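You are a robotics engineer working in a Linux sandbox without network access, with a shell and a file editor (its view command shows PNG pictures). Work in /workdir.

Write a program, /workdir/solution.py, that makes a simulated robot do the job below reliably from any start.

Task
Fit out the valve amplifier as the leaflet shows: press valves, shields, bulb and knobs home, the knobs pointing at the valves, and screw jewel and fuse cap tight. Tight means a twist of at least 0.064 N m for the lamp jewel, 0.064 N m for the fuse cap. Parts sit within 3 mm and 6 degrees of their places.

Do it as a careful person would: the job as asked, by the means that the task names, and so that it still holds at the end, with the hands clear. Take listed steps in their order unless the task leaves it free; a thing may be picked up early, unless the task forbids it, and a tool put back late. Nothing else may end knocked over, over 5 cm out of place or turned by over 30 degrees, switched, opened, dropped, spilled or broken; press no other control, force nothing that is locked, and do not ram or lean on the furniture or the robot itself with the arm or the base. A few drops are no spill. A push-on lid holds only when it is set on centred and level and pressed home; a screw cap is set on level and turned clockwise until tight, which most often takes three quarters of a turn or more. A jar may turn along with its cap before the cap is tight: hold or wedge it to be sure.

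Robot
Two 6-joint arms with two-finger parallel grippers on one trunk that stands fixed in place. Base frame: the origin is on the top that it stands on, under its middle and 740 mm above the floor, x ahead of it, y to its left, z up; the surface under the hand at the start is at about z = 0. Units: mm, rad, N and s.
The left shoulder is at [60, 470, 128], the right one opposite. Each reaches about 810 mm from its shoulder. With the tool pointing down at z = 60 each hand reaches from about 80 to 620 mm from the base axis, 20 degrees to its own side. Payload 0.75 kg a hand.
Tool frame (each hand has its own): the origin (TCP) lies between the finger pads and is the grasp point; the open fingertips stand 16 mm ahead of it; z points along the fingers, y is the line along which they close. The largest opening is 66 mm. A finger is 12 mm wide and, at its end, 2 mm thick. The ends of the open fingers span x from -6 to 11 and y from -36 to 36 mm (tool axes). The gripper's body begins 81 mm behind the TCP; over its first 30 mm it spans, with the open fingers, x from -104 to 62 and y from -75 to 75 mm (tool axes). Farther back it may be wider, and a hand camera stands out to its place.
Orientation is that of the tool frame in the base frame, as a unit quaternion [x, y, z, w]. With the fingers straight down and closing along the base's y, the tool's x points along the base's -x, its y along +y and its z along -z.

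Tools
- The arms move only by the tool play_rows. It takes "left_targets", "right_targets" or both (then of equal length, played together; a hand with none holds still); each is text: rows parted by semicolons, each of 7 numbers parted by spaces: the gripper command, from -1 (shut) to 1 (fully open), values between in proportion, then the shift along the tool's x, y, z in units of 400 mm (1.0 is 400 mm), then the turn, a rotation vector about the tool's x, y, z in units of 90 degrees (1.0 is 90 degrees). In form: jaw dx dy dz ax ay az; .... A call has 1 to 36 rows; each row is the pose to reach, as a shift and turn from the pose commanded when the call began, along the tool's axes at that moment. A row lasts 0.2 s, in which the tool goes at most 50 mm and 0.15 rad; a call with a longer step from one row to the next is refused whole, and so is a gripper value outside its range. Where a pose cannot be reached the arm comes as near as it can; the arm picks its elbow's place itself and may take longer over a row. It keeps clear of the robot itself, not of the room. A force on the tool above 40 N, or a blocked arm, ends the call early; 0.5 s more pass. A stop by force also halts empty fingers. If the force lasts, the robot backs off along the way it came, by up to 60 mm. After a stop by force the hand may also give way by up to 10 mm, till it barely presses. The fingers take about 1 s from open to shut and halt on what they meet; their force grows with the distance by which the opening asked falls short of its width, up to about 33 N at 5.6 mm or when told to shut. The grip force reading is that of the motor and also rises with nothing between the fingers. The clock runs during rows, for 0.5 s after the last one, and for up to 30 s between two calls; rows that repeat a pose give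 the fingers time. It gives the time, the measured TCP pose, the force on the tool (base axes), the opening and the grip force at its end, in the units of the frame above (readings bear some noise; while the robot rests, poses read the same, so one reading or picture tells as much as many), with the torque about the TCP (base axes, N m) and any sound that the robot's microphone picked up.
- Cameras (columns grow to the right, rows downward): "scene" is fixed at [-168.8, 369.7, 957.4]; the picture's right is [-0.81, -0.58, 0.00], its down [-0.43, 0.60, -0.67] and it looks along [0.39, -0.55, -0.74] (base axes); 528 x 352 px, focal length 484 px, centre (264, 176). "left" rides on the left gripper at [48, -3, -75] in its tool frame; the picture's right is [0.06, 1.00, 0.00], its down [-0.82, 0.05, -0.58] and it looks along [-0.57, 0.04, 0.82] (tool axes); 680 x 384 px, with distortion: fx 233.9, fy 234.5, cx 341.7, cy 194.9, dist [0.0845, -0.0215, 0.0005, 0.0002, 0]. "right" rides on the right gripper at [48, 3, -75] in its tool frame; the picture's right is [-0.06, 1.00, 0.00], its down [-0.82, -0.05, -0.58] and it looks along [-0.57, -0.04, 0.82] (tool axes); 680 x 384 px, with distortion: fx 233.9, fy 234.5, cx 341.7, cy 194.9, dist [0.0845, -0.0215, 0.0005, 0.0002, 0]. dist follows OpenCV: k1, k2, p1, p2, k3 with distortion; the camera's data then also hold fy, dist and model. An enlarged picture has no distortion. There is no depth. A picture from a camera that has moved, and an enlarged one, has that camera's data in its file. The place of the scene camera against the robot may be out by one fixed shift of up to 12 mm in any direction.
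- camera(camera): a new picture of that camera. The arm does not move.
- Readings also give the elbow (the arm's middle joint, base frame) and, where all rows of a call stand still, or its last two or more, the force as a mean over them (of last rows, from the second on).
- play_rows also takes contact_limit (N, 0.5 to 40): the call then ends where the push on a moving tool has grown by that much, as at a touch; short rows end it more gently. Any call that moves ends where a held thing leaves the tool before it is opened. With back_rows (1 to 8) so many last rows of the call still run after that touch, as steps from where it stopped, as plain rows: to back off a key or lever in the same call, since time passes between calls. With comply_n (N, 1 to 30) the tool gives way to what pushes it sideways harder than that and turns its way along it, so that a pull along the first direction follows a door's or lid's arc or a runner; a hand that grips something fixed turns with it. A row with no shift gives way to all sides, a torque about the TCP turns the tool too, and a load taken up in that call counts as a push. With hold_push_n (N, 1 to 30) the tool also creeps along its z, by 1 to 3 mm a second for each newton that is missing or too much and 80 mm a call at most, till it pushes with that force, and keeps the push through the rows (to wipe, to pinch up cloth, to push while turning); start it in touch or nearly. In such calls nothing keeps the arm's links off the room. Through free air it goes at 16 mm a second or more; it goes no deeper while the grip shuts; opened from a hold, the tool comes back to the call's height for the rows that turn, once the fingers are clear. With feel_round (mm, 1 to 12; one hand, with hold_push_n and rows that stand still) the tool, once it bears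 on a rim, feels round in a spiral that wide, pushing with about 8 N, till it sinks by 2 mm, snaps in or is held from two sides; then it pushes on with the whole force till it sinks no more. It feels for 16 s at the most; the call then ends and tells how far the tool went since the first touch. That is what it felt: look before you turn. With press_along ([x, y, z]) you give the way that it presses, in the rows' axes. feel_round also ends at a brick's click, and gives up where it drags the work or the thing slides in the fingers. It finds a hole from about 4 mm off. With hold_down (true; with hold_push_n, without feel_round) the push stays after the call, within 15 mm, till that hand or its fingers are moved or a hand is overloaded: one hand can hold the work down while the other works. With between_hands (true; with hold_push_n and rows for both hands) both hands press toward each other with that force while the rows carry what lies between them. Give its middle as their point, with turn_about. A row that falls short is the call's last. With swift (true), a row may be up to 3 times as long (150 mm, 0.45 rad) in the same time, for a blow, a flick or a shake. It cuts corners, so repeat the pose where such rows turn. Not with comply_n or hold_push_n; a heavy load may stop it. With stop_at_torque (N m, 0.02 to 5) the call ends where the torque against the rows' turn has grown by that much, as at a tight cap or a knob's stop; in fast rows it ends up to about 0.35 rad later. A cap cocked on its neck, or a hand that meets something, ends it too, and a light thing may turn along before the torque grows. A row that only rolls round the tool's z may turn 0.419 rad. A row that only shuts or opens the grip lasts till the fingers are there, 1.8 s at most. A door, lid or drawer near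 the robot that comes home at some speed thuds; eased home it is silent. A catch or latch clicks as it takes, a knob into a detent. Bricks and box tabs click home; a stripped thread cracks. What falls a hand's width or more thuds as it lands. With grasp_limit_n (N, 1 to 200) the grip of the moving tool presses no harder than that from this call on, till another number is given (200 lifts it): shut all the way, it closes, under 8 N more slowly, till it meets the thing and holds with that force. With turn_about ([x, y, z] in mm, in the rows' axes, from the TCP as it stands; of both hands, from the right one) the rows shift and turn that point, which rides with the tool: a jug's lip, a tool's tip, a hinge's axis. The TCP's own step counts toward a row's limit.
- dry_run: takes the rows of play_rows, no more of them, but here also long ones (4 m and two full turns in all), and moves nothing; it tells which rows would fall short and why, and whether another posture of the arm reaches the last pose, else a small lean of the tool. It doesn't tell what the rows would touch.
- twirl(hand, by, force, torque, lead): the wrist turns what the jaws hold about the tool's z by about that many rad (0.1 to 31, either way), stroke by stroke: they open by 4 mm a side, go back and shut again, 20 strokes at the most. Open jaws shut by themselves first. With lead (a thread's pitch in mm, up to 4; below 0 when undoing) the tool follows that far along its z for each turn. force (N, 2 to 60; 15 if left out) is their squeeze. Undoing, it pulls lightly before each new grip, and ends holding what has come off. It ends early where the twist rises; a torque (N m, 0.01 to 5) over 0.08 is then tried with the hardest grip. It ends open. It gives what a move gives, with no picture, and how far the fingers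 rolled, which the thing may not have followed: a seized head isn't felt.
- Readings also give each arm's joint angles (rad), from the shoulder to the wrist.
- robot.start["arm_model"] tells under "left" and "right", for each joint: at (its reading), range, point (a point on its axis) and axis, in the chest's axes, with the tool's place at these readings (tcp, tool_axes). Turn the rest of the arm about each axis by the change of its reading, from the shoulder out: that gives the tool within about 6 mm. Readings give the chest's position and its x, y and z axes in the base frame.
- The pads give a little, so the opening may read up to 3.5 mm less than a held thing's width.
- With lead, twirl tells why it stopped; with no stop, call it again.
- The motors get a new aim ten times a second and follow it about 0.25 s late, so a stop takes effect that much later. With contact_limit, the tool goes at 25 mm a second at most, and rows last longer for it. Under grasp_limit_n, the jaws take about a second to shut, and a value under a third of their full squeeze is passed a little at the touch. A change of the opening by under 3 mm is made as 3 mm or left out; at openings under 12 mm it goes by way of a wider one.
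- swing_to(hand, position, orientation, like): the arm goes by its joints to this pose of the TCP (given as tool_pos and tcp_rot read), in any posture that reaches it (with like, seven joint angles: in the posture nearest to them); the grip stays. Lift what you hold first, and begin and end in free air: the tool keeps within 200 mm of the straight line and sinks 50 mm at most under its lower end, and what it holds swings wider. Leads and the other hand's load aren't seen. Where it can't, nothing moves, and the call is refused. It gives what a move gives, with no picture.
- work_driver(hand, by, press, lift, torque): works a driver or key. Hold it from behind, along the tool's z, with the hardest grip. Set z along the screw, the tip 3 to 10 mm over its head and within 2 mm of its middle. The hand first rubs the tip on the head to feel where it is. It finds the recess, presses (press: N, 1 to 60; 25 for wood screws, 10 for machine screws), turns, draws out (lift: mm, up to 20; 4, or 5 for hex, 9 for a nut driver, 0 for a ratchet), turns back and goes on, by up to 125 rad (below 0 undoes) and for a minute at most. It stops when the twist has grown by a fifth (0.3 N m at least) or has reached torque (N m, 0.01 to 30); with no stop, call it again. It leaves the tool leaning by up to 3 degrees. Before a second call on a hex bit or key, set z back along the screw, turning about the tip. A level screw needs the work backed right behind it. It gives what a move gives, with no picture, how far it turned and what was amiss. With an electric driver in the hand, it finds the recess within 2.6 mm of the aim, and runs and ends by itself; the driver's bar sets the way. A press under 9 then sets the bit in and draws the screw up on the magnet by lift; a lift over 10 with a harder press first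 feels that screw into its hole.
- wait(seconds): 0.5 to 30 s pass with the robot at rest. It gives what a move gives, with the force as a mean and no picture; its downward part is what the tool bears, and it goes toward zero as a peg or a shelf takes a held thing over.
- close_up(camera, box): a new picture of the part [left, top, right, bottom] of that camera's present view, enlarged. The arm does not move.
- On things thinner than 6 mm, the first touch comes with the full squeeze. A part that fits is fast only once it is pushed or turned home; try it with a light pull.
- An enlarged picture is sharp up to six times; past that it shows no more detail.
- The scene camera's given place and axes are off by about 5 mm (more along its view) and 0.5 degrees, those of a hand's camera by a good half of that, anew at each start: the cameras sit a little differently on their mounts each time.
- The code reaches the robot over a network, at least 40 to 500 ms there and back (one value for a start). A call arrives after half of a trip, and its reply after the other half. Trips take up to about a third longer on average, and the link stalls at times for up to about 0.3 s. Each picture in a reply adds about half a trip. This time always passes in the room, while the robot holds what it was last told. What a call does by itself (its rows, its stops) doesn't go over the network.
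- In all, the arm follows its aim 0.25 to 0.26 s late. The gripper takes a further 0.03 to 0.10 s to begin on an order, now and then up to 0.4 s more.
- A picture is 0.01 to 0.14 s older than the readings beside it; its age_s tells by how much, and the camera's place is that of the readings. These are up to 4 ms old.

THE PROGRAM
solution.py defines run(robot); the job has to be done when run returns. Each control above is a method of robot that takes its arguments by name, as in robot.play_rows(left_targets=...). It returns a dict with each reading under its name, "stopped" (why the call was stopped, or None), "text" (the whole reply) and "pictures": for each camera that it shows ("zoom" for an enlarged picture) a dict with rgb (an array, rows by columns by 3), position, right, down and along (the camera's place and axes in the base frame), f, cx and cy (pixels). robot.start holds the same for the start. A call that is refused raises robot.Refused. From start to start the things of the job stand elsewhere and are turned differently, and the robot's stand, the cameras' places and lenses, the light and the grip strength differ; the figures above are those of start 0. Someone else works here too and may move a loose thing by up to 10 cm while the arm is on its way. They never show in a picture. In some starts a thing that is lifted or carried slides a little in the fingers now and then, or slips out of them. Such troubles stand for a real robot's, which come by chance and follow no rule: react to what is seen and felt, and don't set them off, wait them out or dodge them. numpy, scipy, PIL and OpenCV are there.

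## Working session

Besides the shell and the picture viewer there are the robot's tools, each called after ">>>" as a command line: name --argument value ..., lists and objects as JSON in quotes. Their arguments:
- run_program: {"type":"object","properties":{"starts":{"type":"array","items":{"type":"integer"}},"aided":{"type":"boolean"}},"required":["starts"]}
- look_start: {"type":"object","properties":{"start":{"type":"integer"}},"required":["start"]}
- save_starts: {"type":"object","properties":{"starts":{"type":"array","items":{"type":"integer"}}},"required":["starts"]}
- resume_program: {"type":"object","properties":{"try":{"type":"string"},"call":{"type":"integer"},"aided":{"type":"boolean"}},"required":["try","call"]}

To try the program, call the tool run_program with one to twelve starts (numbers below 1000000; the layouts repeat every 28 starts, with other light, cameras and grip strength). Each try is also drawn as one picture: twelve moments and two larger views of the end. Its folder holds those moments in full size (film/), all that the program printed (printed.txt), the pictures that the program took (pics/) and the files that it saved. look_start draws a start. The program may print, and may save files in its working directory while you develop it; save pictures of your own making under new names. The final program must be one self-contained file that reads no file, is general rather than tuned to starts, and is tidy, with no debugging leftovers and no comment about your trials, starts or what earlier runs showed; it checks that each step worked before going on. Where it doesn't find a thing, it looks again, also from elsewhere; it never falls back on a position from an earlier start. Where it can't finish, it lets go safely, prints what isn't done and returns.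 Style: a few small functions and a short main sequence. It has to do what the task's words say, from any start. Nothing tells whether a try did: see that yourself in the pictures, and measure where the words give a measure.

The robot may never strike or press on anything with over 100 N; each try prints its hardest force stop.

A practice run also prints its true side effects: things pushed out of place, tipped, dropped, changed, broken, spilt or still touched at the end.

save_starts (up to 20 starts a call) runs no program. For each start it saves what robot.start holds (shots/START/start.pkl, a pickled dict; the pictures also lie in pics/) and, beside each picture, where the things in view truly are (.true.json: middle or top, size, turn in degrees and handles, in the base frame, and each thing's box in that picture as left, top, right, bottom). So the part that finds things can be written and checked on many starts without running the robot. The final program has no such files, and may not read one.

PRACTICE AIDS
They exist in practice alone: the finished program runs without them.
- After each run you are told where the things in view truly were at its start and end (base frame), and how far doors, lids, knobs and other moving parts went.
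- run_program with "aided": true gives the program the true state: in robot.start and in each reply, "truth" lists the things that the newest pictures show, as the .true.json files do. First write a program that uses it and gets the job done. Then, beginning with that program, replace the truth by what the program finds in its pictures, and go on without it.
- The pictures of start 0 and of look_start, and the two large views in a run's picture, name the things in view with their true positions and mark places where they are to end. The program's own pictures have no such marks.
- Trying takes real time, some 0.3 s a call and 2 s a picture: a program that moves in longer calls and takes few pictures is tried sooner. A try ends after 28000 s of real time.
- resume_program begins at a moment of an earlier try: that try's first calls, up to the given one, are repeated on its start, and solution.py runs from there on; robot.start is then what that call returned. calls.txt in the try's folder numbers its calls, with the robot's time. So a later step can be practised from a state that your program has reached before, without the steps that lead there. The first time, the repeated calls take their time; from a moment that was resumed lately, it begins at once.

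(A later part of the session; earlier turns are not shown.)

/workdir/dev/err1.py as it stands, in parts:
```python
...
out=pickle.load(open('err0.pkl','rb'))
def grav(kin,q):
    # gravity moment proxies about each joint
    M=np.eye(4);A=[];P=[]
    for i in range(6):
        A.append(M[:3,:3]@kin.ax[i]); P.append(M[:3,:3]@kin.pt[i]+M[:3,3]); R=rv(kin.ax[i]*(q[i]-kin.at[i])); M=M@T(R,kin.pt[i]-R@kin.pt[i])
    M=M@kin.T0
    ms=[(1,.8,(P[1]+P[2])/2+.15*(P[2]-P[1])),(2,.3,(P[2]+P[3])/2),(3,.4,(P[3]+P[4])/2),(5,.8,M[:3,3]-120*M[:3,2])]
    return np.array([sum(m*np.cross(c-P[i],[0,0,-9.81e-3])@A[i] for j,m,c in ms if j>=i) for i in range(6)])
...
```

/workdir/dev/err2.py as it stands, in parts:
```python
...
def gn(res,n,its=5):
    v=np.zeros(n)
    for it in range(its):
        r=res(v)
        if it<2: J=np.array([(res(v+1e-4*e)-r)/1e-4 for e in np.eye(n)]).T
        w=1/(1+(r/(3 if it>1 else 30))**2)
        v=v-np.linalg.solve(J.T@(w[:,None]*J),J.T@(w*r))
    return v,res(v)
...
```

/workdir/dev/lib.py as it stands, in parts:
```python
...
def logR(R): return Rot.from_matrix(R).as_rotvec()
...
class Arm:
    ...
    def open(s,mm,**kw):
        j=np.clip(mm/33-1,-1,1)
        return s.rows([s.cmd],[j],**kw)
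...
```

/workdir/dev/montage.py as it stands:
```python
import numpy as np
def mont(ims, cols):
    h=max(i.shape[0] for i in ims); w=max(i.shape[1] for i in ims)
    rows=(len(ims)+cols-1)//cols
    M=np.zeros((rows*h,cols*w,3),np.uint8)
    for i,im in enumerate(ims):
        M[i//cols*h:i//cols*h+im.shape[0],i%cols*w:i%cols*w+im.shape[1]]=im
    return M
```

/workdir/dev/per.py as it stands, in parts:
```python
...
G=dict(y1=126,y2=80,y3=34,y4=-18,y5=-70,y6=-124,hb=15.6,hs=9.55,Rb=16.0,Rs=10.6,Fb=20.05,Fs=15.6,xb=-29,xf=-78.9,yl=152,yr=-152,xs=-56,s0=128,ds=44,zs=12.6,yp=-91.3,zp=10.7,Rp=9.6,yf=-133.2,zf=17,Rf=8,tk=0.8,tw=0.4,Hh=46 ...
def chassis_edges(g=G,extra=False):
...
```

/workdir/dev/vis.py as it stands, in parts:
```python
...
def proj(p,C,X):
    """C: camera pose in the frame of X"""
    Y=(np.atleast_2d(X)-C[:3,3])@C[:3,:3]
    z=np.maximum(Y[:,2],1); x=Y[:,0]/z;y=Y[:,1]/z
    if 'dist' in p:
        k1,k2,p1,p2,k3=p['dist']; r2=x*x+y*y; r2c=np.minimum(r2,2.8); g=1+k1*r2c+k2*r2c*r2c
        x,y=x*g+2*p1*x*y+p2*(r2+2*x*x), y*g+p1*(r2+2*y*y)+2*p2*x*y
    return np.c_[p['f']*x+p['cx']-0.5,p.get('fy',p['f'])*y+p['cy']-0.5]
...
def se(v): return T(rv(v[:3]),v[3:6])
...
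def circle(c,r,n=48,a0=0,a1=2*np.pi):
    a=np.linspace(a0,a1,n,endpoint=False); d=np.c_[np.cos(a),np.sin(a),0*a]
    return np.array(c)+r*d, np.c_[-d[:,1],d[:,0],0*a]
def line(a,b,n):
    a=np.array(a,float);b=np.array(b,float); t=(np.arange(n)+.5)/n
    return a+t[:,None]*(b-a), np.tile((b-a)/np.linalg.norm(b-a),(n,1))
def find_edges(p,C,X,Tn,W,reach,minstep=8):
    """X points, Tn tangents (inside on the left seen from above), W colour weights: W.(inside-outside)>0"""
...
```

```bash
cd /workdir/dev; cat > err3.py <<'E'
from err2 import *
for s,o in out.items():
    st=pickle.load(open(f'/workdir/shots/{s}/start.pkl','rb')); kin=Kin(st,'right')
    rec=[r for r in o['rec'] if r['n']>280]; M=o['M']
    qs=np.array([r['q'] for r in rec]); qc=np.array([kin.ik(r['cmd'],r['q'])[0] for r in rec]); g=np.array([grav(kin,q) for q in qs]); lag=qs-qc
    print('start',s)
    for name,use in (('off',0),('off+grav',1),('+tilt',2),('+sign g',4)):
        def res(v):
            W=o['W']@se(np.r_[v[24:26]*(use>=2),v[0],v[1:4]*100]); Mm=M@se(v[16:22]); R=[]
            for r,q,gi,l in zip(rec,qs,g,lag):
                C=r['C'].copy(); C[:3,3]=(C[:3,3]-[0,0,H])*(1+v[22])+[0,0,H]
                D=inv(kin.fk(q+v[4:10]+(use>=1)*v[10:16]*gi+(use>=3)*v[26:32]*np.tanh(l/.002)+(use>=4)*v[32:38]*np.tanh(gi/.05)))@W@C@inv(Mm)
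                R.append(np.r_[logR(D[:3,:3])*200,D[:3,3]])
            return np.r_[np.ravel(R),v[4:10]/.05*.3,v[10:16]/.05*.3,v[16:19]/.003*.3,v[19:22]/1*.3,v[22:38]/.02*.3]
        v,f=gn(res,38); R=f[:6*len(rec)].reshape(-1,6)
        print(' ',name,'rms deg',np.degrees(R[:,:3].std(0)/200),'mm',R[:,3:].std(0),'scale',round(v[22],4))
        if use in(1,4): print('     W',v[1:4]*100,np.degrees(v[24:26]),'off',np.degrees(v[4:10]),'g',np.degrees(v[10:16]),'M',np.degrees(v[16:19]),M[:3,:3]@v[19:22],'\n     lag',np.degrees(v[26:32]),'sg',np.degrees(v[32:38]))
    if s==0:
        for r,x,l in list(zip(rec,R,lag))[:26]: print(r['n'],np.degrees(x[:3]/200),x[3:],r['q'],l*1e3)
E
time python3 err3.py
```

```text
start 0
  off rms deg [0.23 0.31 0.06] mm [0.51 0.5  0.44] scale -0.0
  off+grav rms deg [0.2  0.22 0.06] mm [0.53 0.51 0.47] scale -0.0001
     W [-12.35  -8.96  11.03] [0. 0.] off [-0.01 -0.62 -0.25 -0.35  1.2  -3.18] g [ 0.    0.03  0.19 -0.99 -2.12  0.05] M [0.35 0.23 0.17] [-0.75 -0.8  -6.65] 
     lag [0. 0. 0. 0. 0. 0.] sg [0. 0. 0. 0. 0. 0.]
  +tilt rms deg [0.19 0.22 0.07] mm [0.52 0.5  0.48] scale -0.0006
  +sign g rms deg [0.19 0.23 0.06] mm [0.5  0.48 0.46] scale -0.0003
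     W [-11.87  -7.92  14.35] [ 0.29 -0.21] off [-0.   -0.68 -0.29 -0.3   1.22 -3.23] g [ 0.    0.02  0.19 -1.6  -2.29  0.03] M [0.34 0.25 0.19] [-0.73 -0.86 -7.51] 
     lag [-0.01 -0.02 -0.04 -0.01 -0.03 -0.04] sg [ 0.   -0.11 -0.05  0.01 -0.01  0.11]
621 [0.1  0.03 0.01] [-1.09  0.01 -0.04] [ 0.7   0.05  1.19 -0.    1.93  0.7 ] [-0.42  2.48 17.48 -2.56  1.81 -5.26]
506 [-0.02 -0.04  0.02] [0.48 0.22 0.7 ] [ 1.36  0.35  1.4  -0.52  1.48  1.74] [ 2.58  3.72 17.8   4.33 -5.85  0.43]
590 [ 0.05 -0.3   0.02] [ 0.65  0.21 -0.41] [ 0.89  0.37  1.27 -0.    1.51  0.96] [-1.32  0.77 24.08 -2.69 -7.92 -0.4 ]
542 [-0.05 -0.15  0.03] [-0.26 -0.4  -0.02] [0.64 0.04 1.69 0.   1.44 0.43] [ 0.28 23.95 -3.42  1.63  9.15  1.85]
415 [ 0.   -0.17 -0.06] [ 0.43  0.22 -0.28] [ 0.48 -0.04  1.9   0.    1.31  0.67] [ 1.22 24.59 -1.31 -0.56  4.48 -2.18]
441 [ 0.31 -0.02 -0.2 ] [0.11 0.91 0.84] [ 0.79 -0.42  2.17  0.08  0.89 -0.15] [-1.37 14.86 -0.1  -1.54  3.75  1.21]
559 [-0.06 -0.22 -0.03] [ 0.65 -0.11 -0.24] [ 1.08  0.18  1.51 -0.26  1.42  1.42] [-4.18  3.57 17.58  1.63 -6.49 -4.01]
313 [ 0.22 -0.43 -0.01] [1.38 0.19 0.48] [ 0.58 -0.35  2.2  -0.08  1.06  0.28] [ 4.59 15.95  1.04 -6.49  1.15  9.46]
572 [ 0.17 -0.13  0.06] [ 0.07 -0.06 -0.78] [ 0.89 -0.21  1.92 -0.24  1.33  1.16] [ -2.67  -0.29  20.32   5.75 -10.59  -6.55]
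342 [ 0.01 -0.27 -0.01] [ 0.51 -0.42  0.57] [0.7  0.08 1.62 0.   1.46 2.44] [-0.95  5.31 14.61 -0.61  1.09 -9.84]
367 [-0.24 -0.24 -0.05] [ 0.15 -0.63  0.15] [0.61 0.01 1.62 0.   1.54 0.  ] [ 1.98 23.54  1.73 -0.01  1.35  5.13]
444 [-0.29  0.14 -0.05] [-0.49 -0.56 -0.14] [0.84 0.25 1.31 0.   1.59 0.33] [ 6.   -2.63 22.74 -0.27 -8.46 -0.03]
603 [-0.04 -0.35  0.01] [ 0.44  0.32 -0.3 ] [0.89 0.37 1.13 0.   1.66 1.04] [-3.24  4.18 20.5   1.27 -5.7  -5.57]
604 [-0.13 -0.22  0.02] [ 0.64  0.24 -0.43] [0.82 0.26 1.34 0.   1.58 0.76] [ 0.66 28.36  5.29 -0.57  3.14  3.14]
575 [-0.09 -0.12  0.04] [ 0.18 -0.21 -0.12] [0.84 0.28 1.32 0.   1.57 0.75] [-2.74  0.25 21.47 -0.57 -0.92 -2.17]
552 [-0.25  0.    0.08] [ 0.05 -0.53  0.07] [ 1.32  0.12  1.71 -0.52  1.39  1.73] [-1.48 20.97 -1.53  6.8  -8.82 -6.32]
556 [ 0.47 -0.37 -0.05] [0.96 1.19 0.31] [ 1.01 -0.6   2.2  -0.24  1.08  0.5 ] [ 4.07 11.09  0.04 -1.42  1.99  6.94]
438 [-0.06 -0.04  0.06] [-0.27  0.04 -0.57] [ 0.91 -0.02  1.87 -0.09  1.05  0.33] [ 2.12  4.3  16.98 -3.65 -6.04  2.01]
304 [ 0.16 -0.15  0.02] [0.63 0.25 0.56] [ 0.66  0.04  1.66 -0.    1.46  2.4 ] [ 1.2   4.38 15.69 -2.64 -5.09 -3.69]
494 [0.08 0.02 0.05] [ 0.12  0.68 -0.04] [ 0.68  0.08  1.73 -0.    1.34  0.99] [-1.03  6.66 -2.76 -2.72  6.03  3.66]
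458 [-0.31  0.31  0.08] [-0.66 -0.27 -0.53] [ 0.62 -0.2   2.04  0.09  1.07 -0.36] [-0.99 17.43  3.11 -2.32  0.47  4.96]
396 [ 0.15 -0.01  0.03] [-0.08  0.58 -0.  ] [ 0.62  0.01  1.78 -0.    1.36  1.2 ] [ 1.15  2.71 15.6  -2.82 -6.23 -2.19]
501 [ 0.45 -0.22 -0.05] [ 0.32  0.63 -0.23] [ 0.29 -0.25  2.12  0.22  1.13 -1.  ] [ 6.43 17.93 -0.82 -9.77 -2.61 11.28]
291 [-0.17  0.13  0.04] [ 0.1  -0.39  0.24] [0.91 0.42 1.26 0.   1.48 0.22] [  0.07   1.64  22.15   1.8  -10.17  -3.1 ]
405 [-0.3  -0.04 -0.02] [ 0.19 -0.89 -0.78] [ 0.95  0.01  1.7  -0.08  1.22  0.31] [ 0.09 25.44  0.89 -1.02  5.58 -1.11]
525 [-0.14  0.03 -0.03] [ 0.35 -0.25 -0.25] [ 1.34  0.28  1.54 -0.53  1.37  1.69] [ 1.06  5.6  17.43  2.92 -7.42 -4.59]
start 3
  off rms deg [0.25 0.36 0.09] mm [0.62 0.66 0.42] scale 0.001
  off+grav rms deg [0.26 0.31 0.08] mm [0.6  0.6  0.42] scale 0.0004
     W [ 19.2  -30.77   7.49] [0. 0.] off [-0.01 -0.28 -0.03 -3.5  -0.86  2.95] g [ 0.    0.04  0.23 -0.8  -1.79 -0.02] M [-0.03  0.07  0.1 ] [ 0.35 -0.32 -5.56] 
     lag [0. 0. 0. 0. 0. 0.] sg [0. 0. 0. 0. 0. 0.]
  +tilt rms deg [0.26 0.3  0.07] mm [0.63 0.62 0.41] scale -0.0006
  +sign g rms deg [0.25 0.29 0.07] mm [0.63 0.62 0.41] scale -0.0006
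     W [ 19.97 -28.99  12.4 ] [ 0.45 -0.31] off [-0.   -0.52 -0.09 -3.4  -0.79  2.9 ] g [ 0.    0.02  0.2  -1.28 -2.49 -0.  ] M [-0.03  0.11  0.11] [ 0.27 -0.34 -6.49] 
     lag [-0.03  0.01 -0.01 -0.05 -0.   -0.04] sg [ 0.   -0.08 -0.01 -0.04  0.04 -0.01]
start 4
  off rms deg [0.26 0.41 0.11] mm [0.76 0.7  0.53] scale -0.0005
  off+grav rms deg [0.26 0.36 0.11] mm [0.72 0.67 0.52] scale -0.0027
     W [-25.33  29.93  11.63] [0. 0.] off [ 0.01 -0.61 -0.91  4.44  1.09 -0.3 ] g [ 0.    0.06  0.21 -1.81 -1.63 -0.15] M [ 0.47 -0.06 -0.04] [-1.21  0.47 -5.6 ] 
     lag [0. 0. 0. 0. 0. 0.] sg [0. 0. 0. 0. 0. 0.]
  +tilt rms deg [0.26 0.36 0.11] mm [0.7  0.65 0.52] scale -0.0031
  +sign g rms deg [0.26 0.36 0.11] mm [0.7  0.64 0.51] scale -0.0026
     W [-26.02  30.7   12.3 ] [0.14 0.12] off [ 0.02 -0.46 -0.5   4.57  1.11 -0.35] g [ 0.    0.04  0.12 -2.26 -2.26 -0.14] M [ 0.5  -0.01 -0.02] [-1.3   0.43 -6.16] 
     lag [-0.02 -0.   -0.02 -0.02  0.02 -0.01] sg [ 0.   -0.07 -0.08  0.08  0.05 -0.44]
start 9
  off rms deg [0.37 0.48 0.09] mm [0.83 0.61 0.8 ] scale -0.0018
  off+grav rms deg [0.33 0.38 0.09] mm [0.85 0.59 0.79] scale -0.0018
     W [-16.41  -1.36  17.05] [0. 0.] off [-0.01 -1.15  0.91  1.05  1.4  -0.45] g [ 0.    0.04 -0.25 -1.47 -2.88 -0.13] M [0.74 0.17 0.11] [-1.74 -0.18 -9.87] 
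     lag [0. 0. 0. 0. 0. 0.] sg [0. 0. 0. 0. 0. 0.]
  +tilt rms deg [0.23 0.36 0.11] mm [0.79 0.54 0.62] scale -0.0009
  +sign g rms deg [0.22 0.36 0.1 ] mm [0.79 0.56 0.61] scale -0.0006
     W [-11.86   1.19  31.17] [ 0.87 -1.43] off [ 0.02 -1.69 -0.39  0.97  1.57 -0.63] g [ 0.    0.   -0.03 -3.69 -3.27 -0.26] M [0.45 0.21 0.14] [ -1.05  -0.59 -12.98] 
     lag [-0.05  0.01 -0.02 -0.04 -0.02 -0.04] sg [ 0.   -0.27 -0.06  0.06 -0.03 -0.85]
real	0m24.393s
user	0m28.672s
sys	0m0.044s
```

```bash
cd /workdir/dev; python3 - <<'E'
from err1 import *
for s,o in out.items():
    st=pickle.load(open(f'/workdir/shots/{s}/start.pkl','rb')); kin=Kin(st,'right')
    rec=o['rec']
    for nm,A in (('pose',[inv(r['pose'])@r['Crep'] for r in rec]),('fk',[inv(kin.fk(r['q']))@r['Crep'] for r in rec]),('fk-pose',[inv(kin.fk(r['q']))@r['pose'] for r in rec])):
        A=np.array(A); e=np.array([np.r_[np.degrees(logR(a[:3,:3]@A[0,:3,:3].T)),a[:3,3]] for a in A]); print(s,nm,e.mean(0),e.std(0), e[-10:].std(0))
    print(kin.pt.round(1).tolist(), kin.T0[:3,3], [np.linalg.norm(kin.pt[i+1]-kin.pt[i]).round(1) for i in range(5)],np.linalg.norm(kin.T0[:3,3]-kin.pt[4]).round(1))
E
```

```text
0 pose [  0.04   0.07  -0.02  47.92   3.14 -75.69] [0.06 0.05 0.05 0.32 0.35 0.19] [0.04 0.03 0.04 0.11 0.12 0.09]
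0 fk [  0.03   0.02  -0.    48.1    3.04 -75.62] [0.06 0.05 0.05 0.36 0.41 0.29] [0.03 0.04 0.04 0.24 0.18 0.15]
0 fk-pose [-0.01 -0.05  0.02  0.18 -0.1   0.08] [0.06 0.06 0.06 0.25 0.23 0.27] [0.04 0.05 0.06 0.28 0.2  0.18]
[[60.2, -470.0, 80.0], [60.2, -470.0, 128.0], [22.3, -471.6, 431.5], [208.8, -463.6, 503.1], [302.1, -459.6, 538.9], [300.8, -459.9, 434.2]] [ 299.78 -460.08  339.2 ] [np.float64(48.0), np.float64(305.9), np.float64(199.9), np.float64(100.0), np.float64(104.7)] 199.7
3 pose [  0.07  -0.04  -0.07  47.52   3.44 -75.56] [0.07 0.06 0.07 0.39 0.28 0.2 ] [0.04 0.04 0.07 0.16 0.16 0.24]
3 fk [  0.06   0.01  -0.05  47.6    3.45 -75.52] [0.07 0.06 0.07 0.38 0.29 0.27] [0.04 0.06 0.07 0.2  0.23 0.33]
3 fk-pose [-0.02  0.05  0.02  0.08  0.01  0.05] [0.06 0.07 0.06 0.29 0.28 0.27] [0.05 0.07 0.06 0.24 0.28 0.36]
[[60.3, -470.0, 80.1], [60.3, -470.0, 128.1], [-2.4, -480.0, 427.3], [188.7, -449.5, 477.8], [284.3, -434.3, 503.0], [283.0, -434.4, 398.3]] [ 281.77 -434.49  303.3 ] [np.float64(48.0), np.float64(305.9), np.float64(200.0), np.float64(100.0), np.float64(104.7)] 199.7
4 pose [ -0.09   0.01  -0.11  48.07   2.56 -75.7 ] [0.07 0.07 0.06 0.31 0.46 0.21] [0.06 0.04 0.1  0.2  0.17 0.14]
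4 fk [  0.07   0.08  -0.09  48.12   2.71 -75.51] [0.06 0.09 0.07 0.31 0.45 0.26] [0.05 0.06 0.11 0.21 0.24 0.19]
4 fk-pose [0.16 0.06 0.02 0.06 0.16 0.19] [0.07 0.07 0.07 0.26 0.23 0.28] [0.06 0.06 0.07 0.23 0.25 0.17]
[[60.0, -470.1, 80.1], [60.0, -470.1, 128.1], [87.1, -463.5, 432.7], [280.9, -416.4, 447.4], [377.8, -392.9, 454.7], [376.2, -393.5, 349.9]] [ 374.9 -394.1  255. ] [np.float64(48.0), np.float64(305.9), np.float64(200.0), np.float64(100.0), np.float64(104.8)] 199.7
9 pose [  0.07  -0.01   0.02  46.92   2.41 -75.54] [0.07 0.06 0.05 0.36 0.49 0.27] [0.05 0.04 0.06 0.16 0.23 0.16]
9 fk [ -0.01  -0.04   0.    46.87   2.33 -75.57] [0.06 0.06 0.06 0.43 0.52 0.34] [0.04 0.05 0.05 0.16 0.21 0.23]
9 fk-pose [-0.08 -0.03 -0.01 -0.04 -0.1  -0.02] [0.06 0.06 0.07 0.28 0.31 0.29] [0.07 0.05 0.04 0.23 0.31 0.26]
[[60.0, -469.9, 79.9], [60.0, -469.9, 127.9], [17.4, -482.5, 430.5], [208.5, -425.9, 447.3], [304.1, -397.6, 455.7], [302.9, -398.1, 351.0]] [ 301.8 -398.6  256. ] [np.float64(48.0), np.float64(305.8), np.float64(200.0), np.float64(100.1), np.float64(104.7)] 199.7
```

```bash
cd /workdir/dev; cat > ba3.py <<'E'
from err2 import *
import per
keys=['y1','y2','y3','y4','y5','y6','hb','hs','Rb','Rs','Fb','Fs','xb','xf','yl','yr','s0','ds','xs','zs','yp','zp','Rp','tw']
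g=dict(per.G)
S={}
for s,o in out.items():
    st=pickle.load(open(f'/workdir/shots/{s}/start.pkl','rb')); L=pickle.load(open(f'/workdir/runs/006_start{s}/log.pkl','rb'))
    L=[L[0]]+L[4:]; k=[i for i,r in enumerate(o['rec']) if r['n']>200 and (r['tag']!='small' or i%4==0)]
    kin=Kin(st,'right')
    S[s]=dict(kin=kin,pics=[L[i] for i in k],C=[o['rec'][i]['C'] for i in k],M=o['M'],W=o['W'],v=np.zeros(16))
    for p in S[s]['pics']: p['g']=grav(kin,p['q']); p['fix']=inv(kin.fk(p['q']))@p['pose']
def pred(d,p,v,u):
    W=d['W']@se(np.r_[0,0,v[0],v[1:4]*100])
    return inv(W)@d['kin'].fk(p['q']+v[4:10]+u[:6]*p['g'])@p['fix']@T(None,u[6:9]*100)@d['M']@se(np.r_[v[10:13],v[13:16]*100])
def dev(A,B): D=inv(A)@B; return np.r_[logR(D[:3,:3]),D[:3,3]]
u=np.zeros(9); ng=len(keys); n=ng+9+16*len(S); I=np.eye(4)
SE=np.array([.001]*3+[.2]*3)
for it,reach in enumerate((2,1.5,1.5,1.2,1.2,1.2)):
    E=chassis_edges(g); dE=[(chassis_edges(dict(g,**{k:g[k]+.01}))[0]-E[0])/.01 for k in keys]
    A=np.zeros((n,n)); b=np.zeros(n); back=[]; devs=[]
    for si,(s,d) in enumerate(S.items()):
        ix=np.r_[np.arange(ng+9),ng+9+16*si+np.arange(16)]
        for i,p in enumerate(d['pics']):
            C=d['C'][i]; q,nn,ok,_=find_edges(p,C,*E,reach); q,nn=q[ok],nn[ok]; X=E[0][ok]
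            f=lambda C,X:((proj(p,C,X)-q)*nn).sum(1); r=f(C,X)
            Jp=np.array([(f(C@se(e*1e-5),X)-r)/1e-5 for e in np.eye(6)]).T
            Jg=np.array([(f(C,X+1e-3*dd[ok])-r)/1e-3 for dd in dE]).T
            w=1/(1+(r/.4)**2)**2/.6**2
            e0=dev(pred(d,p,d['v'],u),C); devs.append(e0)
            Ju=np.array([(dev(pred(d,p,d['v'],u+1e-5*e),C)-e0)/1e-5 for e in np.eye(9)]).T
            Jv=np.array([(dev(pred(d,p,d['v']+1e-5*e,u),C)-e0)/1e-5 for e in np.eye(16)]).T
            Jf=np.block([[Jp,Jg,np.zeros((len(r),25))],[np.eye(6),np.zeros((6,ng)),Ju,Jv]]); rf=np.r_[r,e0]; wf=np.r_[w,1/(SE*(10 if it<2 else 1))**2]
            Hh=Jf.T@(wf[:,None]*Jf); gg=Jf.T@(wf*rf); K=inv(Hh[:6,:6])
            A[np.ix_(ix,ix)]+=Hh[6:,6:]-Hh[6:,:6]@K@Hh[:6,6:]; b[ix]+=gg[6:]-Hh[6:,:6]@K@gg[:6]
            back.append((d,i,ix,K,Hh[:6,6:],gg[:6]))
    x0=np.r_[[g[k]-per.G[k] for k in keys],u,np.concatenate([d['v'] for d in S.values()])]
    sg=np.r_[[.001 if k in('y1','y6') else 1 for k in keys],[1e-6,.005,.005,.03,.03,1e-6],[.05]*3,np.tile([.2,1,1,1,.001,.02,.02,.06,.06,.06,.003,.003,.003,.003,.003,.003],len(S))]
    dx=-np.linalg.solve(A+np.diag(1/sg**2),b+x0/sg**2)
    for k,x in zip(keys,dx): g[k]+=x
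    u=u+dx[ng:ng+9]
    for si,d in enumerate(S.values()): d['v']=d['v']+dx[ng+9+16*si:][:16]
    for d,i,ix,K,Hc,gg in back: d['C'][i]=d['C'][i]@se(-K@(gg+Hc@dx[ix]))
    print(it,'dev',np.degrees(np.std(devs,0)[:3]),np.std(devs,0)[3:],'sag',np.degrees(u[:6]),'tool',u[6:]*100)
print({k:round(float(g[k]),2) for k in keys})
for s,d in S.items(): v=d['v']; print(s,(d['W']@se(np.r_[0,0,v[0],v[1:4]*100]))[:3,3],np.degrees(v[4:10]),np.degrees(v[10:13]),v[13:]*100)
E
time python3 ba3.py
```

```text
0 dev [2.26 1.45 1.64] [14.99 12.48  8.73] sag [ 0.    0.01  0.04 -0.28 -0.65 -0.  ] tool [-0.13 -0.14 -2.96]
1 dev [0.23 0.18 0.16] [0.81 0.99 1.04] sag [ 0.    0.02  0.03 -0.15 -0.37 -0.  ] tool [-0.12 -0.19 -2.  ]
2 dev [0.18 0.14 0.12] [0.48 0.64 0.45] sag [ 0.    0.02  0.01 -0.22 -0.32  0.  ] tool [ 0.01 -0.29 -1.39]
3 dev [0.04 0.05 0.06] [0.12 0.13 0.16] sag [ 0.    0.02 -0.   -0.2  -0.28  0.  ] tool [ 0.03 -0.3  -1.28]
4 dev [0.04 0.04 0.05] [0.1  0.11 0.13] sag [ 0.    0.02  0.   -0.2  -0.28  0.  ] tool [ 0.03 -0.29 -1.24]
5 dev [0.03 0.04 0.05] [0.1  0.11 0.12] sag [ 0.    0.02  0.   -0.2  -0.27  0.  ] tool [ 0.03 -0.29 -1.22]
{'y1': 126.0, 'y2': 80.01, 'y3': 34.02, 'y4': -18.01, 'y5': -70.0, 'y6': -124.0, 'hb': 15.41, 'hs': 9.42, 'Rb': 16.06, 'Rs': 10.67, 'Fb': 20.17, 'Fs': 15.65, 'xb': -29.11, 'xf': -78.8, 'yl': 151.62, 'yr': -151.8, 's0': 127.92, 'ds': 44.01, 'xs': -56.16, 'zs': 12.51, 'yp': -91.03, 'zp': 10.97, 'Rp': 9.61, 'tw': 1.11}
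0 [ 374.   -211.22    5.78] [-0.   -0.39  0.26 -0.36  1.06 -3.14] [0.09 0.11 0.08] [-0.03  0.01  0.08]
3 [ 383.87 -218.82    4.49] [ 0.    0.21  0.14 -3.49 -0.62  3.1 ] [-0.04  0.08 -0.02] [ 0.24 -0.33 -0.24]
4 [ 369.44 -199.43    4.84] [-0.    0.06 -0.35  4.35  1.03 -0.41] [0.07 0.12 0.1 ] [-0.05 -0.31  0.16]
9 [ 375.23 -208.49    8.97] [-0.   -0.6  -0.41  0.85  1.18 -0.43] [0.28 0.14 0.16] [-0.16  0.64 -0.  ]
real	0m22.203s
user	0m40.098s
sys	0m3.473s
```

```bash
cd /workdir/dev; cat > plot.py <<'E'
import numpy as np,cv2
def scatter(series,w=420,h=300,title='',xl=None,yl=None,lines=False):
    im=np.full((h,w,3),255,np.uint8)
    X=np.concatenate([np.ravel(s[0]) for s in series]);Y=np.concatenate([np.ravel(s[1]) for s in series])
    xl=xl or (X.min()-1e-9,X.max()+1e-9); yl=yl or (Y.min()-1e-9,Y.max()+1e-9)
    fx=lambda x:int(45+(x-xl[0])/(xl[1]-xl[0])*(w-55)); fy=lambda y:int(h-22-(y-yl[0])/(yl[1]-yl[0])*(h-42))
    for lim,isx in ((xl,1),(yl,0)):
        st=10**np.floor(np.log10((lim[1]-lim[0])/4)); st*=[k for k in (1,2,5,10) if (lim[1]-lim[0])/(st*k)<=9][0]
        for t in np.arange(np.ceil(lim[0]/st)*st,lim[1],st):
            c=(150,)*3 if abs(t)<1e-9 else (225,)*3
            if isx: cv2.line(im,(fx(t),20),(fx(t),h-22),c); cv2.putText(im,'%g'%round(t,6),(fx(t)-10,h-6),0,.38,(0,0,0))
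            else: cv2.line(im,(45,fy(t)),(w-10,fy(t)),c); cv2.putText(im,'%g'%round(t,6),(2,fy(t)+4),0,.38,(0,0,0))
    cols=[(200,0,0),(0,0,220),(0,150,0),(0,140,220),(160,0,160),(0,0,0)]
    for k,s in enumerate(series):
        P=[(fx(x),fy(y)) for x,y in zip(s[0],s[1])]
        for p in P: cv2.circle(im,p,2,cols[k%6],-1)
        if lines: cv2.polylines(im,[np.array(P)],False,cols[k%6])
    cv2.putText(im,title,(50,14),0,.45,(0,0,0)); return im
E
python3 - <<'E'
from err1 import *
from plot import *
from montage import mont
ser=[[] for j in range(6)]; ser2=[[] for j in range(6)]
for s in (0,3,4,9):
    st=pickle.load(open(f'/workdir/shots/{s}/start.pkl','rb')); kin=Kin(st,'right')
    D=pickle.load(open(f'/workdir/runs/006_start{s}/small.pkl','rb'))
    q=np.array([d[2] for d in D]); qc=np.array([kin.ik(d[0],d[2])[0] for d in D]); k=np.array([i for i in range(1,60) if i%20])
    for j in range(6): ser[j].append(((q[k-1,j]-qc[k,j])*1e3,(q[k,j]-qc[k,j])*1e3))
    rec=[r for r in out[s]['rec'] if r['tag']=='p']; q=np.array([r['q'] for r in rec]); qc=np.array([kin.ik(r['cmd'],r['q'])[0] for r in rec]); g=np.array([grav(kin,x) for x in q])
    for j in range(6): ser2[j].append((g[1:,j] if j in(1,2,3,4) else np.diff(q[:,j]),(q-qc)[1:,j]*1e3))
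cv2.imwrite('/workdir/view/a.png',mont([scatter(ser[j],title=f'j{j+1} lag before vs after') for j in range(6)]+[scatter(ser2[j],title=f'j{j+1} lag vs gravity/move') for j in range(6)],3))
E
```

```text
(no output)
```

View /workdir/view/a.png

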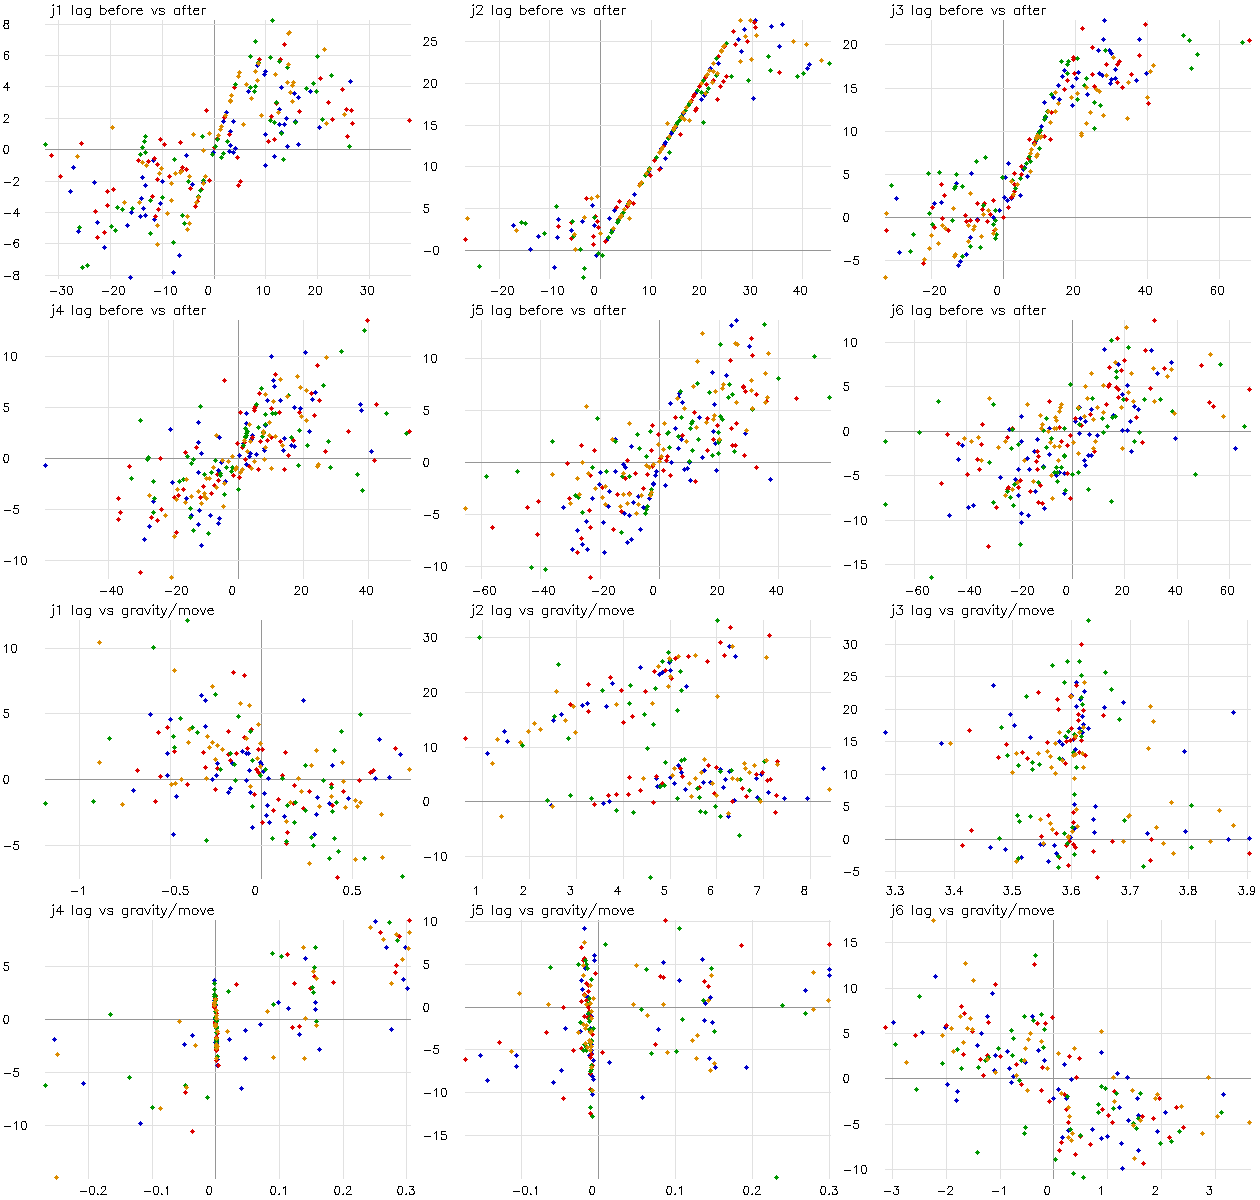

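```bash
cd /workdir; ls; ls dev runs; cat dev/lib.py; cat dev/vis.py
```

```text
dev
pics
runs
shots
solution.py
start0
view
dev:
__pycache__
ba0.pkl
ba0.py
ba1.py
ba2.pkl
ba2.py
ba3.py
err0.pkl
err0.py
err1.py
err2.py
err3.py
fing.pkl
fing.py
fing2.py
lib.py
montage.py
per.py
plot.py
showlog.py
vis.py

runs:
002_start1
003_start0
004_start0
005_start0
005_start1
005_start10
005_start11
005_start2
005_start3
005_start4
005_start5
005_start6
005_start7
005_start8
005_start9
006_start0
006_start3
006_start4
006_start9
import numpy as np, pickle, time, sys, os, cv2
from scipy.spatial.transform import Rotation as Rot
np.set_printoptions(precision=2, suppress=True, linewidth=160)
def T(R=None,p=None):
    M=np.eye(4)
    if R is not None: M[:3,:3]=R
    if p is not None: M[:3,3]=p
    return M
def rv(v): return Rot.from_rotvec(v).as_matrix()
def logR(R): return Rot.from_matrix(R).as_rotvec()
inv=np.linalg.inv
DOWN=np.diag([-1.,1,-1])
def tool_R(yaw=0,pitch=0,roll=0):
    """degrees; pitch>0: the fingers lean outward (towards tool -x)"""
    return rv([0,0,np.radians(yaw)])@rv([0,-np.radians(pitch),0])@rv([np.radians(roll),0,0])@DOWN
class Kin:
    def __init__(s,start,side):
        m=start['arm_model'][side]; k=[0,1,3,4,5,6]
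        C=T(np.array(start['chest axes']).T,start['chest position'])
        s.at=np.array(m['at'])[k]; s.range=np.array(m['range'])[k]
        s.pt=np.array(m['point'])[k]@C[:3,:3].T+C[:3,3]
        ax=np.array(m['axis'])[k]@C[:3,:3].T; s.ax=ax/np.linalg.norm(ax,axis=1)[:,None]
        s.T0=C@T(Rot.from_matrix(np.array(m['tool_axes']).T).as_matrix(),m['tcp'])
    def fk(s,q,jac=False):
        M=np.eye(4); A=[];P=[]
        for i in range(6):
            A.append(M[:3,:3]@s.ax[i]); P.append(M[:3,:3]@s.pt[i]+M[:3,3])
            R=rv(s.ax[i]*(q[i]-s.at[i])); M=M@T(R,s.pt[i]-R@s.pt[i])
        M=M@s.T0
        if not jac: return M
        A=np.array(A);P=np.array(P)
        return M,np.vstack([np.cross(A,M[:3,3]-P).T,A.T])
    def ik(s,G,q):
        q=np.array(q,float)
        for _ in range(60):
            M,J=s.fk(q,True)
            e=np.r_[G[:3,3]-M[:3,3],200*logR(G[:3,:3]@M[:3,:3].T)]
            if np.linalg.norm(e)<0.01: break
            J[3:]*=200
            d=np.linalg.solve(J.T@J+25*np.eye(6),J.T@e)
            d*=min(1,0.4/np.abs(d).max())
            q=np.clip(q+d,s.range[:,0],s.range[:,1])
        return q,np.linalg.norm(e)
class Arm:
    def __init__(s,robot,side='right'):
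        s.r=robot; s.side=side; s.kin=Kin(robot.start,side); s.jaw=1.0; s.log=[]
        s.take(robot.start); s.cmd=s.pose.copy()
    def take(s,r):
        s.last=r; n=s.side
        s.pose=T(Rot.from_quat(r[n+'_tcp_rot']).as_matrix(),r[n+'_tool_pos'])
        s.q=np.array(r[n+'_joint angles'])[[0,1,3,4,5,6]]
        s.force=np.array(r[n+'_contact_force']); s.torque=np.array(r[n+'_torque']); s.opening=r[n+'_opening']; s.grip=r[n+'_finger_force']
        s.time=r['time_s']
    def rows(s,poses,jaws=None,**kw):
        txt=[]
        for i,G in enumerate(poses):
            D=inv(s.cmd)@G
            j=s.jaw if jaws is None else jaws[i]
            txt.append(' '.join('%.5f'%v for v in [j,*(D[:3,3]/400),*(logR(D[:3,:3])/(np.pi/2))]))
        r=s.r.play_rows(**{s.side+'_targets':';'.join(txt)},**kw)
        s.take(r); s.cmd=poses[-1].copy()
        if jaws is not None: s.jaw=jaws[-1]
        if r['stopped']:
            print('STOPPED',r['stopped']); s.cmd=s.pose.copy()
        return r
    def path(s,G,step=40,turn=0.12,A=None):
        A=s.cmd if A is None else A
        w=logR(G[:3,:3]@A[:3,:3].T); d=G[:3,3]-A[:3,3]
        n=max(1,int(np.ceil(max(np.linalg.norm(d)/step,np.linalg.norm(w)/turn))))
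        return [T(rv(w*k/n)@A[:3,:3],A[:3,3]+d*k/n) for k in range(1,n+1)]
    def goto(s,G,step=40,turn=0.12,hold=1,**kw):
        P=s.path(G,step,turn)+[G]*hold
        for i in range(0,len(P),36):
            r=s.rows(P[i:i+36],**kw)
            if r['stopped']: break
        return r
    def open(s,mm,**kw):
        j=np.clip(mm/33-1,-1,1)
        return s.rows([s.cmd],[j],**kw)
    def pic(s,box=None,tag='',cam=None):
        cam=cam or s.side
        r=s.r.camera(camera=cam) if box is None else s.r.close_up(camera=cam,box=[int(v) for v in box])
        p=list(r['pictures'].values())[0]
        p=dict(p,pose=s.pose.copy(),cmd=s.cmd.copy(),q=s.q.copy(),tag=tag,opening=s.opening,box=box,cam=cam,truth=r.get('truth'))
        s.log.append(p); return p
    def save(s,name='log.pkl'):
        pickle.dump(s.log,open(name,'wb'))
    def show(s,tag=''):
        D=s.pose[:3,3]-s.cmd[:3,3]
        print(tag,'t',s.time,'pos',s.pose[:3,3],'lag',D,np.degrees(logR(s.pose[:3,:3]@s.cmd[:3,:3].T)),'F',s.force,'Tq',s.torque,'open',s.opening,s.grip,'q',s.q)
from lib import *
from scipy.optimize import least_squares
from scipy.ndimage import map_coordinates
def campose(p):
    return T(Rot.from_matrix(np.array([p['right'],p['down'],p['along']]).T).as_matrix(),p['position'])
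def proj(p,C,X):
    """C: camera pose in the frame of X"""
    Y=(np.atleast_2d(X)-C[:3,3])@C[:3,:3]
    z=np.maximum(Y[:,2],1); x=Y[:,0]/z;y=Y[:,1]/z
    if 'dist' in p:
        k1,k2,p1,p2,k3=p['dist']; r2=x*x+y*y; r2c=np.minimum(r2,2.8); g=1+k1*r2c+k2*r2c*r2c
        x,y=x*g+2*p1*x*y+p2*(r2+2*x*x), y*g+p1*(r2+2*y*y)+2*p2*x*y
    return np.c_[p['f']*x+p['cx']-0.5,p.get('fy',p['f'])*y+p['cy']-0.5]
def ray(p,C,uv):
    uv=np.atleast_2d(np.array(uv,float))+0.5
    K=np.array([[p['f'],0,p['cx']],[0,p.get('fy',p['f']),p['cy']],[0,0,1]])
    xy=cv2.undistortPointsIter(uv[:,None],K,np.array(p.get('dist',np.zeros(5)),float),None,None,(3,30,1e-8))[:,0]
    d=np.c_[xy,np.ones(len(xy))]@C[:3,:3].T
    return d/np.linalg.norm(d,axis=1)[:,None]
def onz(p,C,uv,z):
    d=ray(p,C,uv); return C[:3,3]+d*((z-C[2,3])/d[:,2])[:,None]
def tri(obs):
    A=np.zeros((3,3));b=np.zeros(3)
    for p,C,uv in obs:
        d=ray(p,C,uv)[0]; P=np.eye(3)-np.outer(d,d); A+=P;b+=P@C[:3,3]
    return np.linalg.solve(A,b)
def se(v): return T(rv(v[:3]),v[3:6])
def ortho(p,C,z,x0,x1,y0,y1,s):
    xs=np.arange(x1,x0,-1/s);ys=np.arange(y1,y0,-1/s)
    X,Y=np.meshgrid(xs,ys,indexing='ij')
    uv=proj(p,C,np.c_[X.ravel(),Y.ravel(),np.full(X.size,z)]).astype(np.float32).reshape(*X.shape,2)
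    return cv2.remap(p['rgb'],uv[...,0],uv[...,1],cv2.INTER_CUBIC)
LUM=np.array([1,1,1])/3; RED=np.array([0.6,-1,0.0]); 
def circle(c,r,n=48,a0=0,a1=2*np.pi):
    a=np.linspace(a0,a1,n,endpoint=False); d=np.c_[np.cos(a),np.sin(a),0*a]
    return np.array(c)+r*d, np.c_[-d[:,1],d[:,0],0*a]
def line(a,b,n):
    a=np.array(a,float);b=np.array(b,float); t=(np.arange(n)+.5)/n
    return a+t[:,None]*(b-a), np.tile((b-a)/np.linalg.norm(b-a),(n,1))
def find_edges(p,C,X,Tn,W,reach,minstep=8):
    """X points, Tn tangents (inside on the left seen from above), W colour weights: W.(inside-outside)>0"""
    uv=proj(p,C,X); t=proj(p,C,X+0.05*Tn)-uv; t/=np.linalg.norm(t,axis=1)[:,None]+1e-12
    n=np.c_[-t[:,1],t[:,0]]
    s=np.arange(-reach-1.5,reach+1.51,0.5)
    P=uv[:,None]+s[None,:,None]*n[:,None]
    if 'im' not in p: p['im']=cv2.GaussianBlur(p['rgb'].astype(np.float32),(0,0),0.7)
    im=p['im']; prof=0
    for k in (-1.2,0,1.2):
        Q=(P+k*t[:,None]).astype(np.float32)
        prof=prof+cv2.remap(im,Q[...,0],Q[...,1],cv2.INTER_LINEAR,borderMode=cv2.BORDER_REPLICATE)/3
    v=np.einsum('nsc,nc->ns',prof,W)
    g=v[:,:-4]-v[:,4:]; ss=s[2:-2]
    k=np.clip(g.argmax(1),1,g.shape[1]-2); i=np.arange(len(k))
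    a,b,c=g[i,k-1],g[i,k],g[i,k+1]
    off=ss[k]+0.5*np.clip(0.5*(a-c)/np.minimum(a-2*b+c,-1e-6),-1,1)
    h,w=im.shape[:2]
    ok=(b>minstep)&(b>=a)&(b>=c)&(uv[:,0]>3)&(uv[:,0]<w-4)&(uv[:,1]>3)&(uv[:,1]<h-4)&(((X-C[:3,3])@C[:3,2])>20)
    return uv+off[:,None]*n,n,ok,b
def draw(p,C,X,col=(0,255,0),im=None,s=2):
    if im is None: im=cv2.resize(np.clip(p['rgb'][:,:,::-1]*1.2,0,255).astype(np.uint8),None,fx=s,fy=s,interpolation=cv2.INTER_CUBIC)
    ok=((X-C[:3,3])@C[:3,2])>10
    for u,v in (proj(p,C,X[ok])+.5)*s-.5:
        if abs(u)<1e4 and abs(v)<1e4: cv2.circle(im,(int(u*8+.5),int(v*8+.5)),8,col,-1,cv2.LINE_AA,3)
    return im
```

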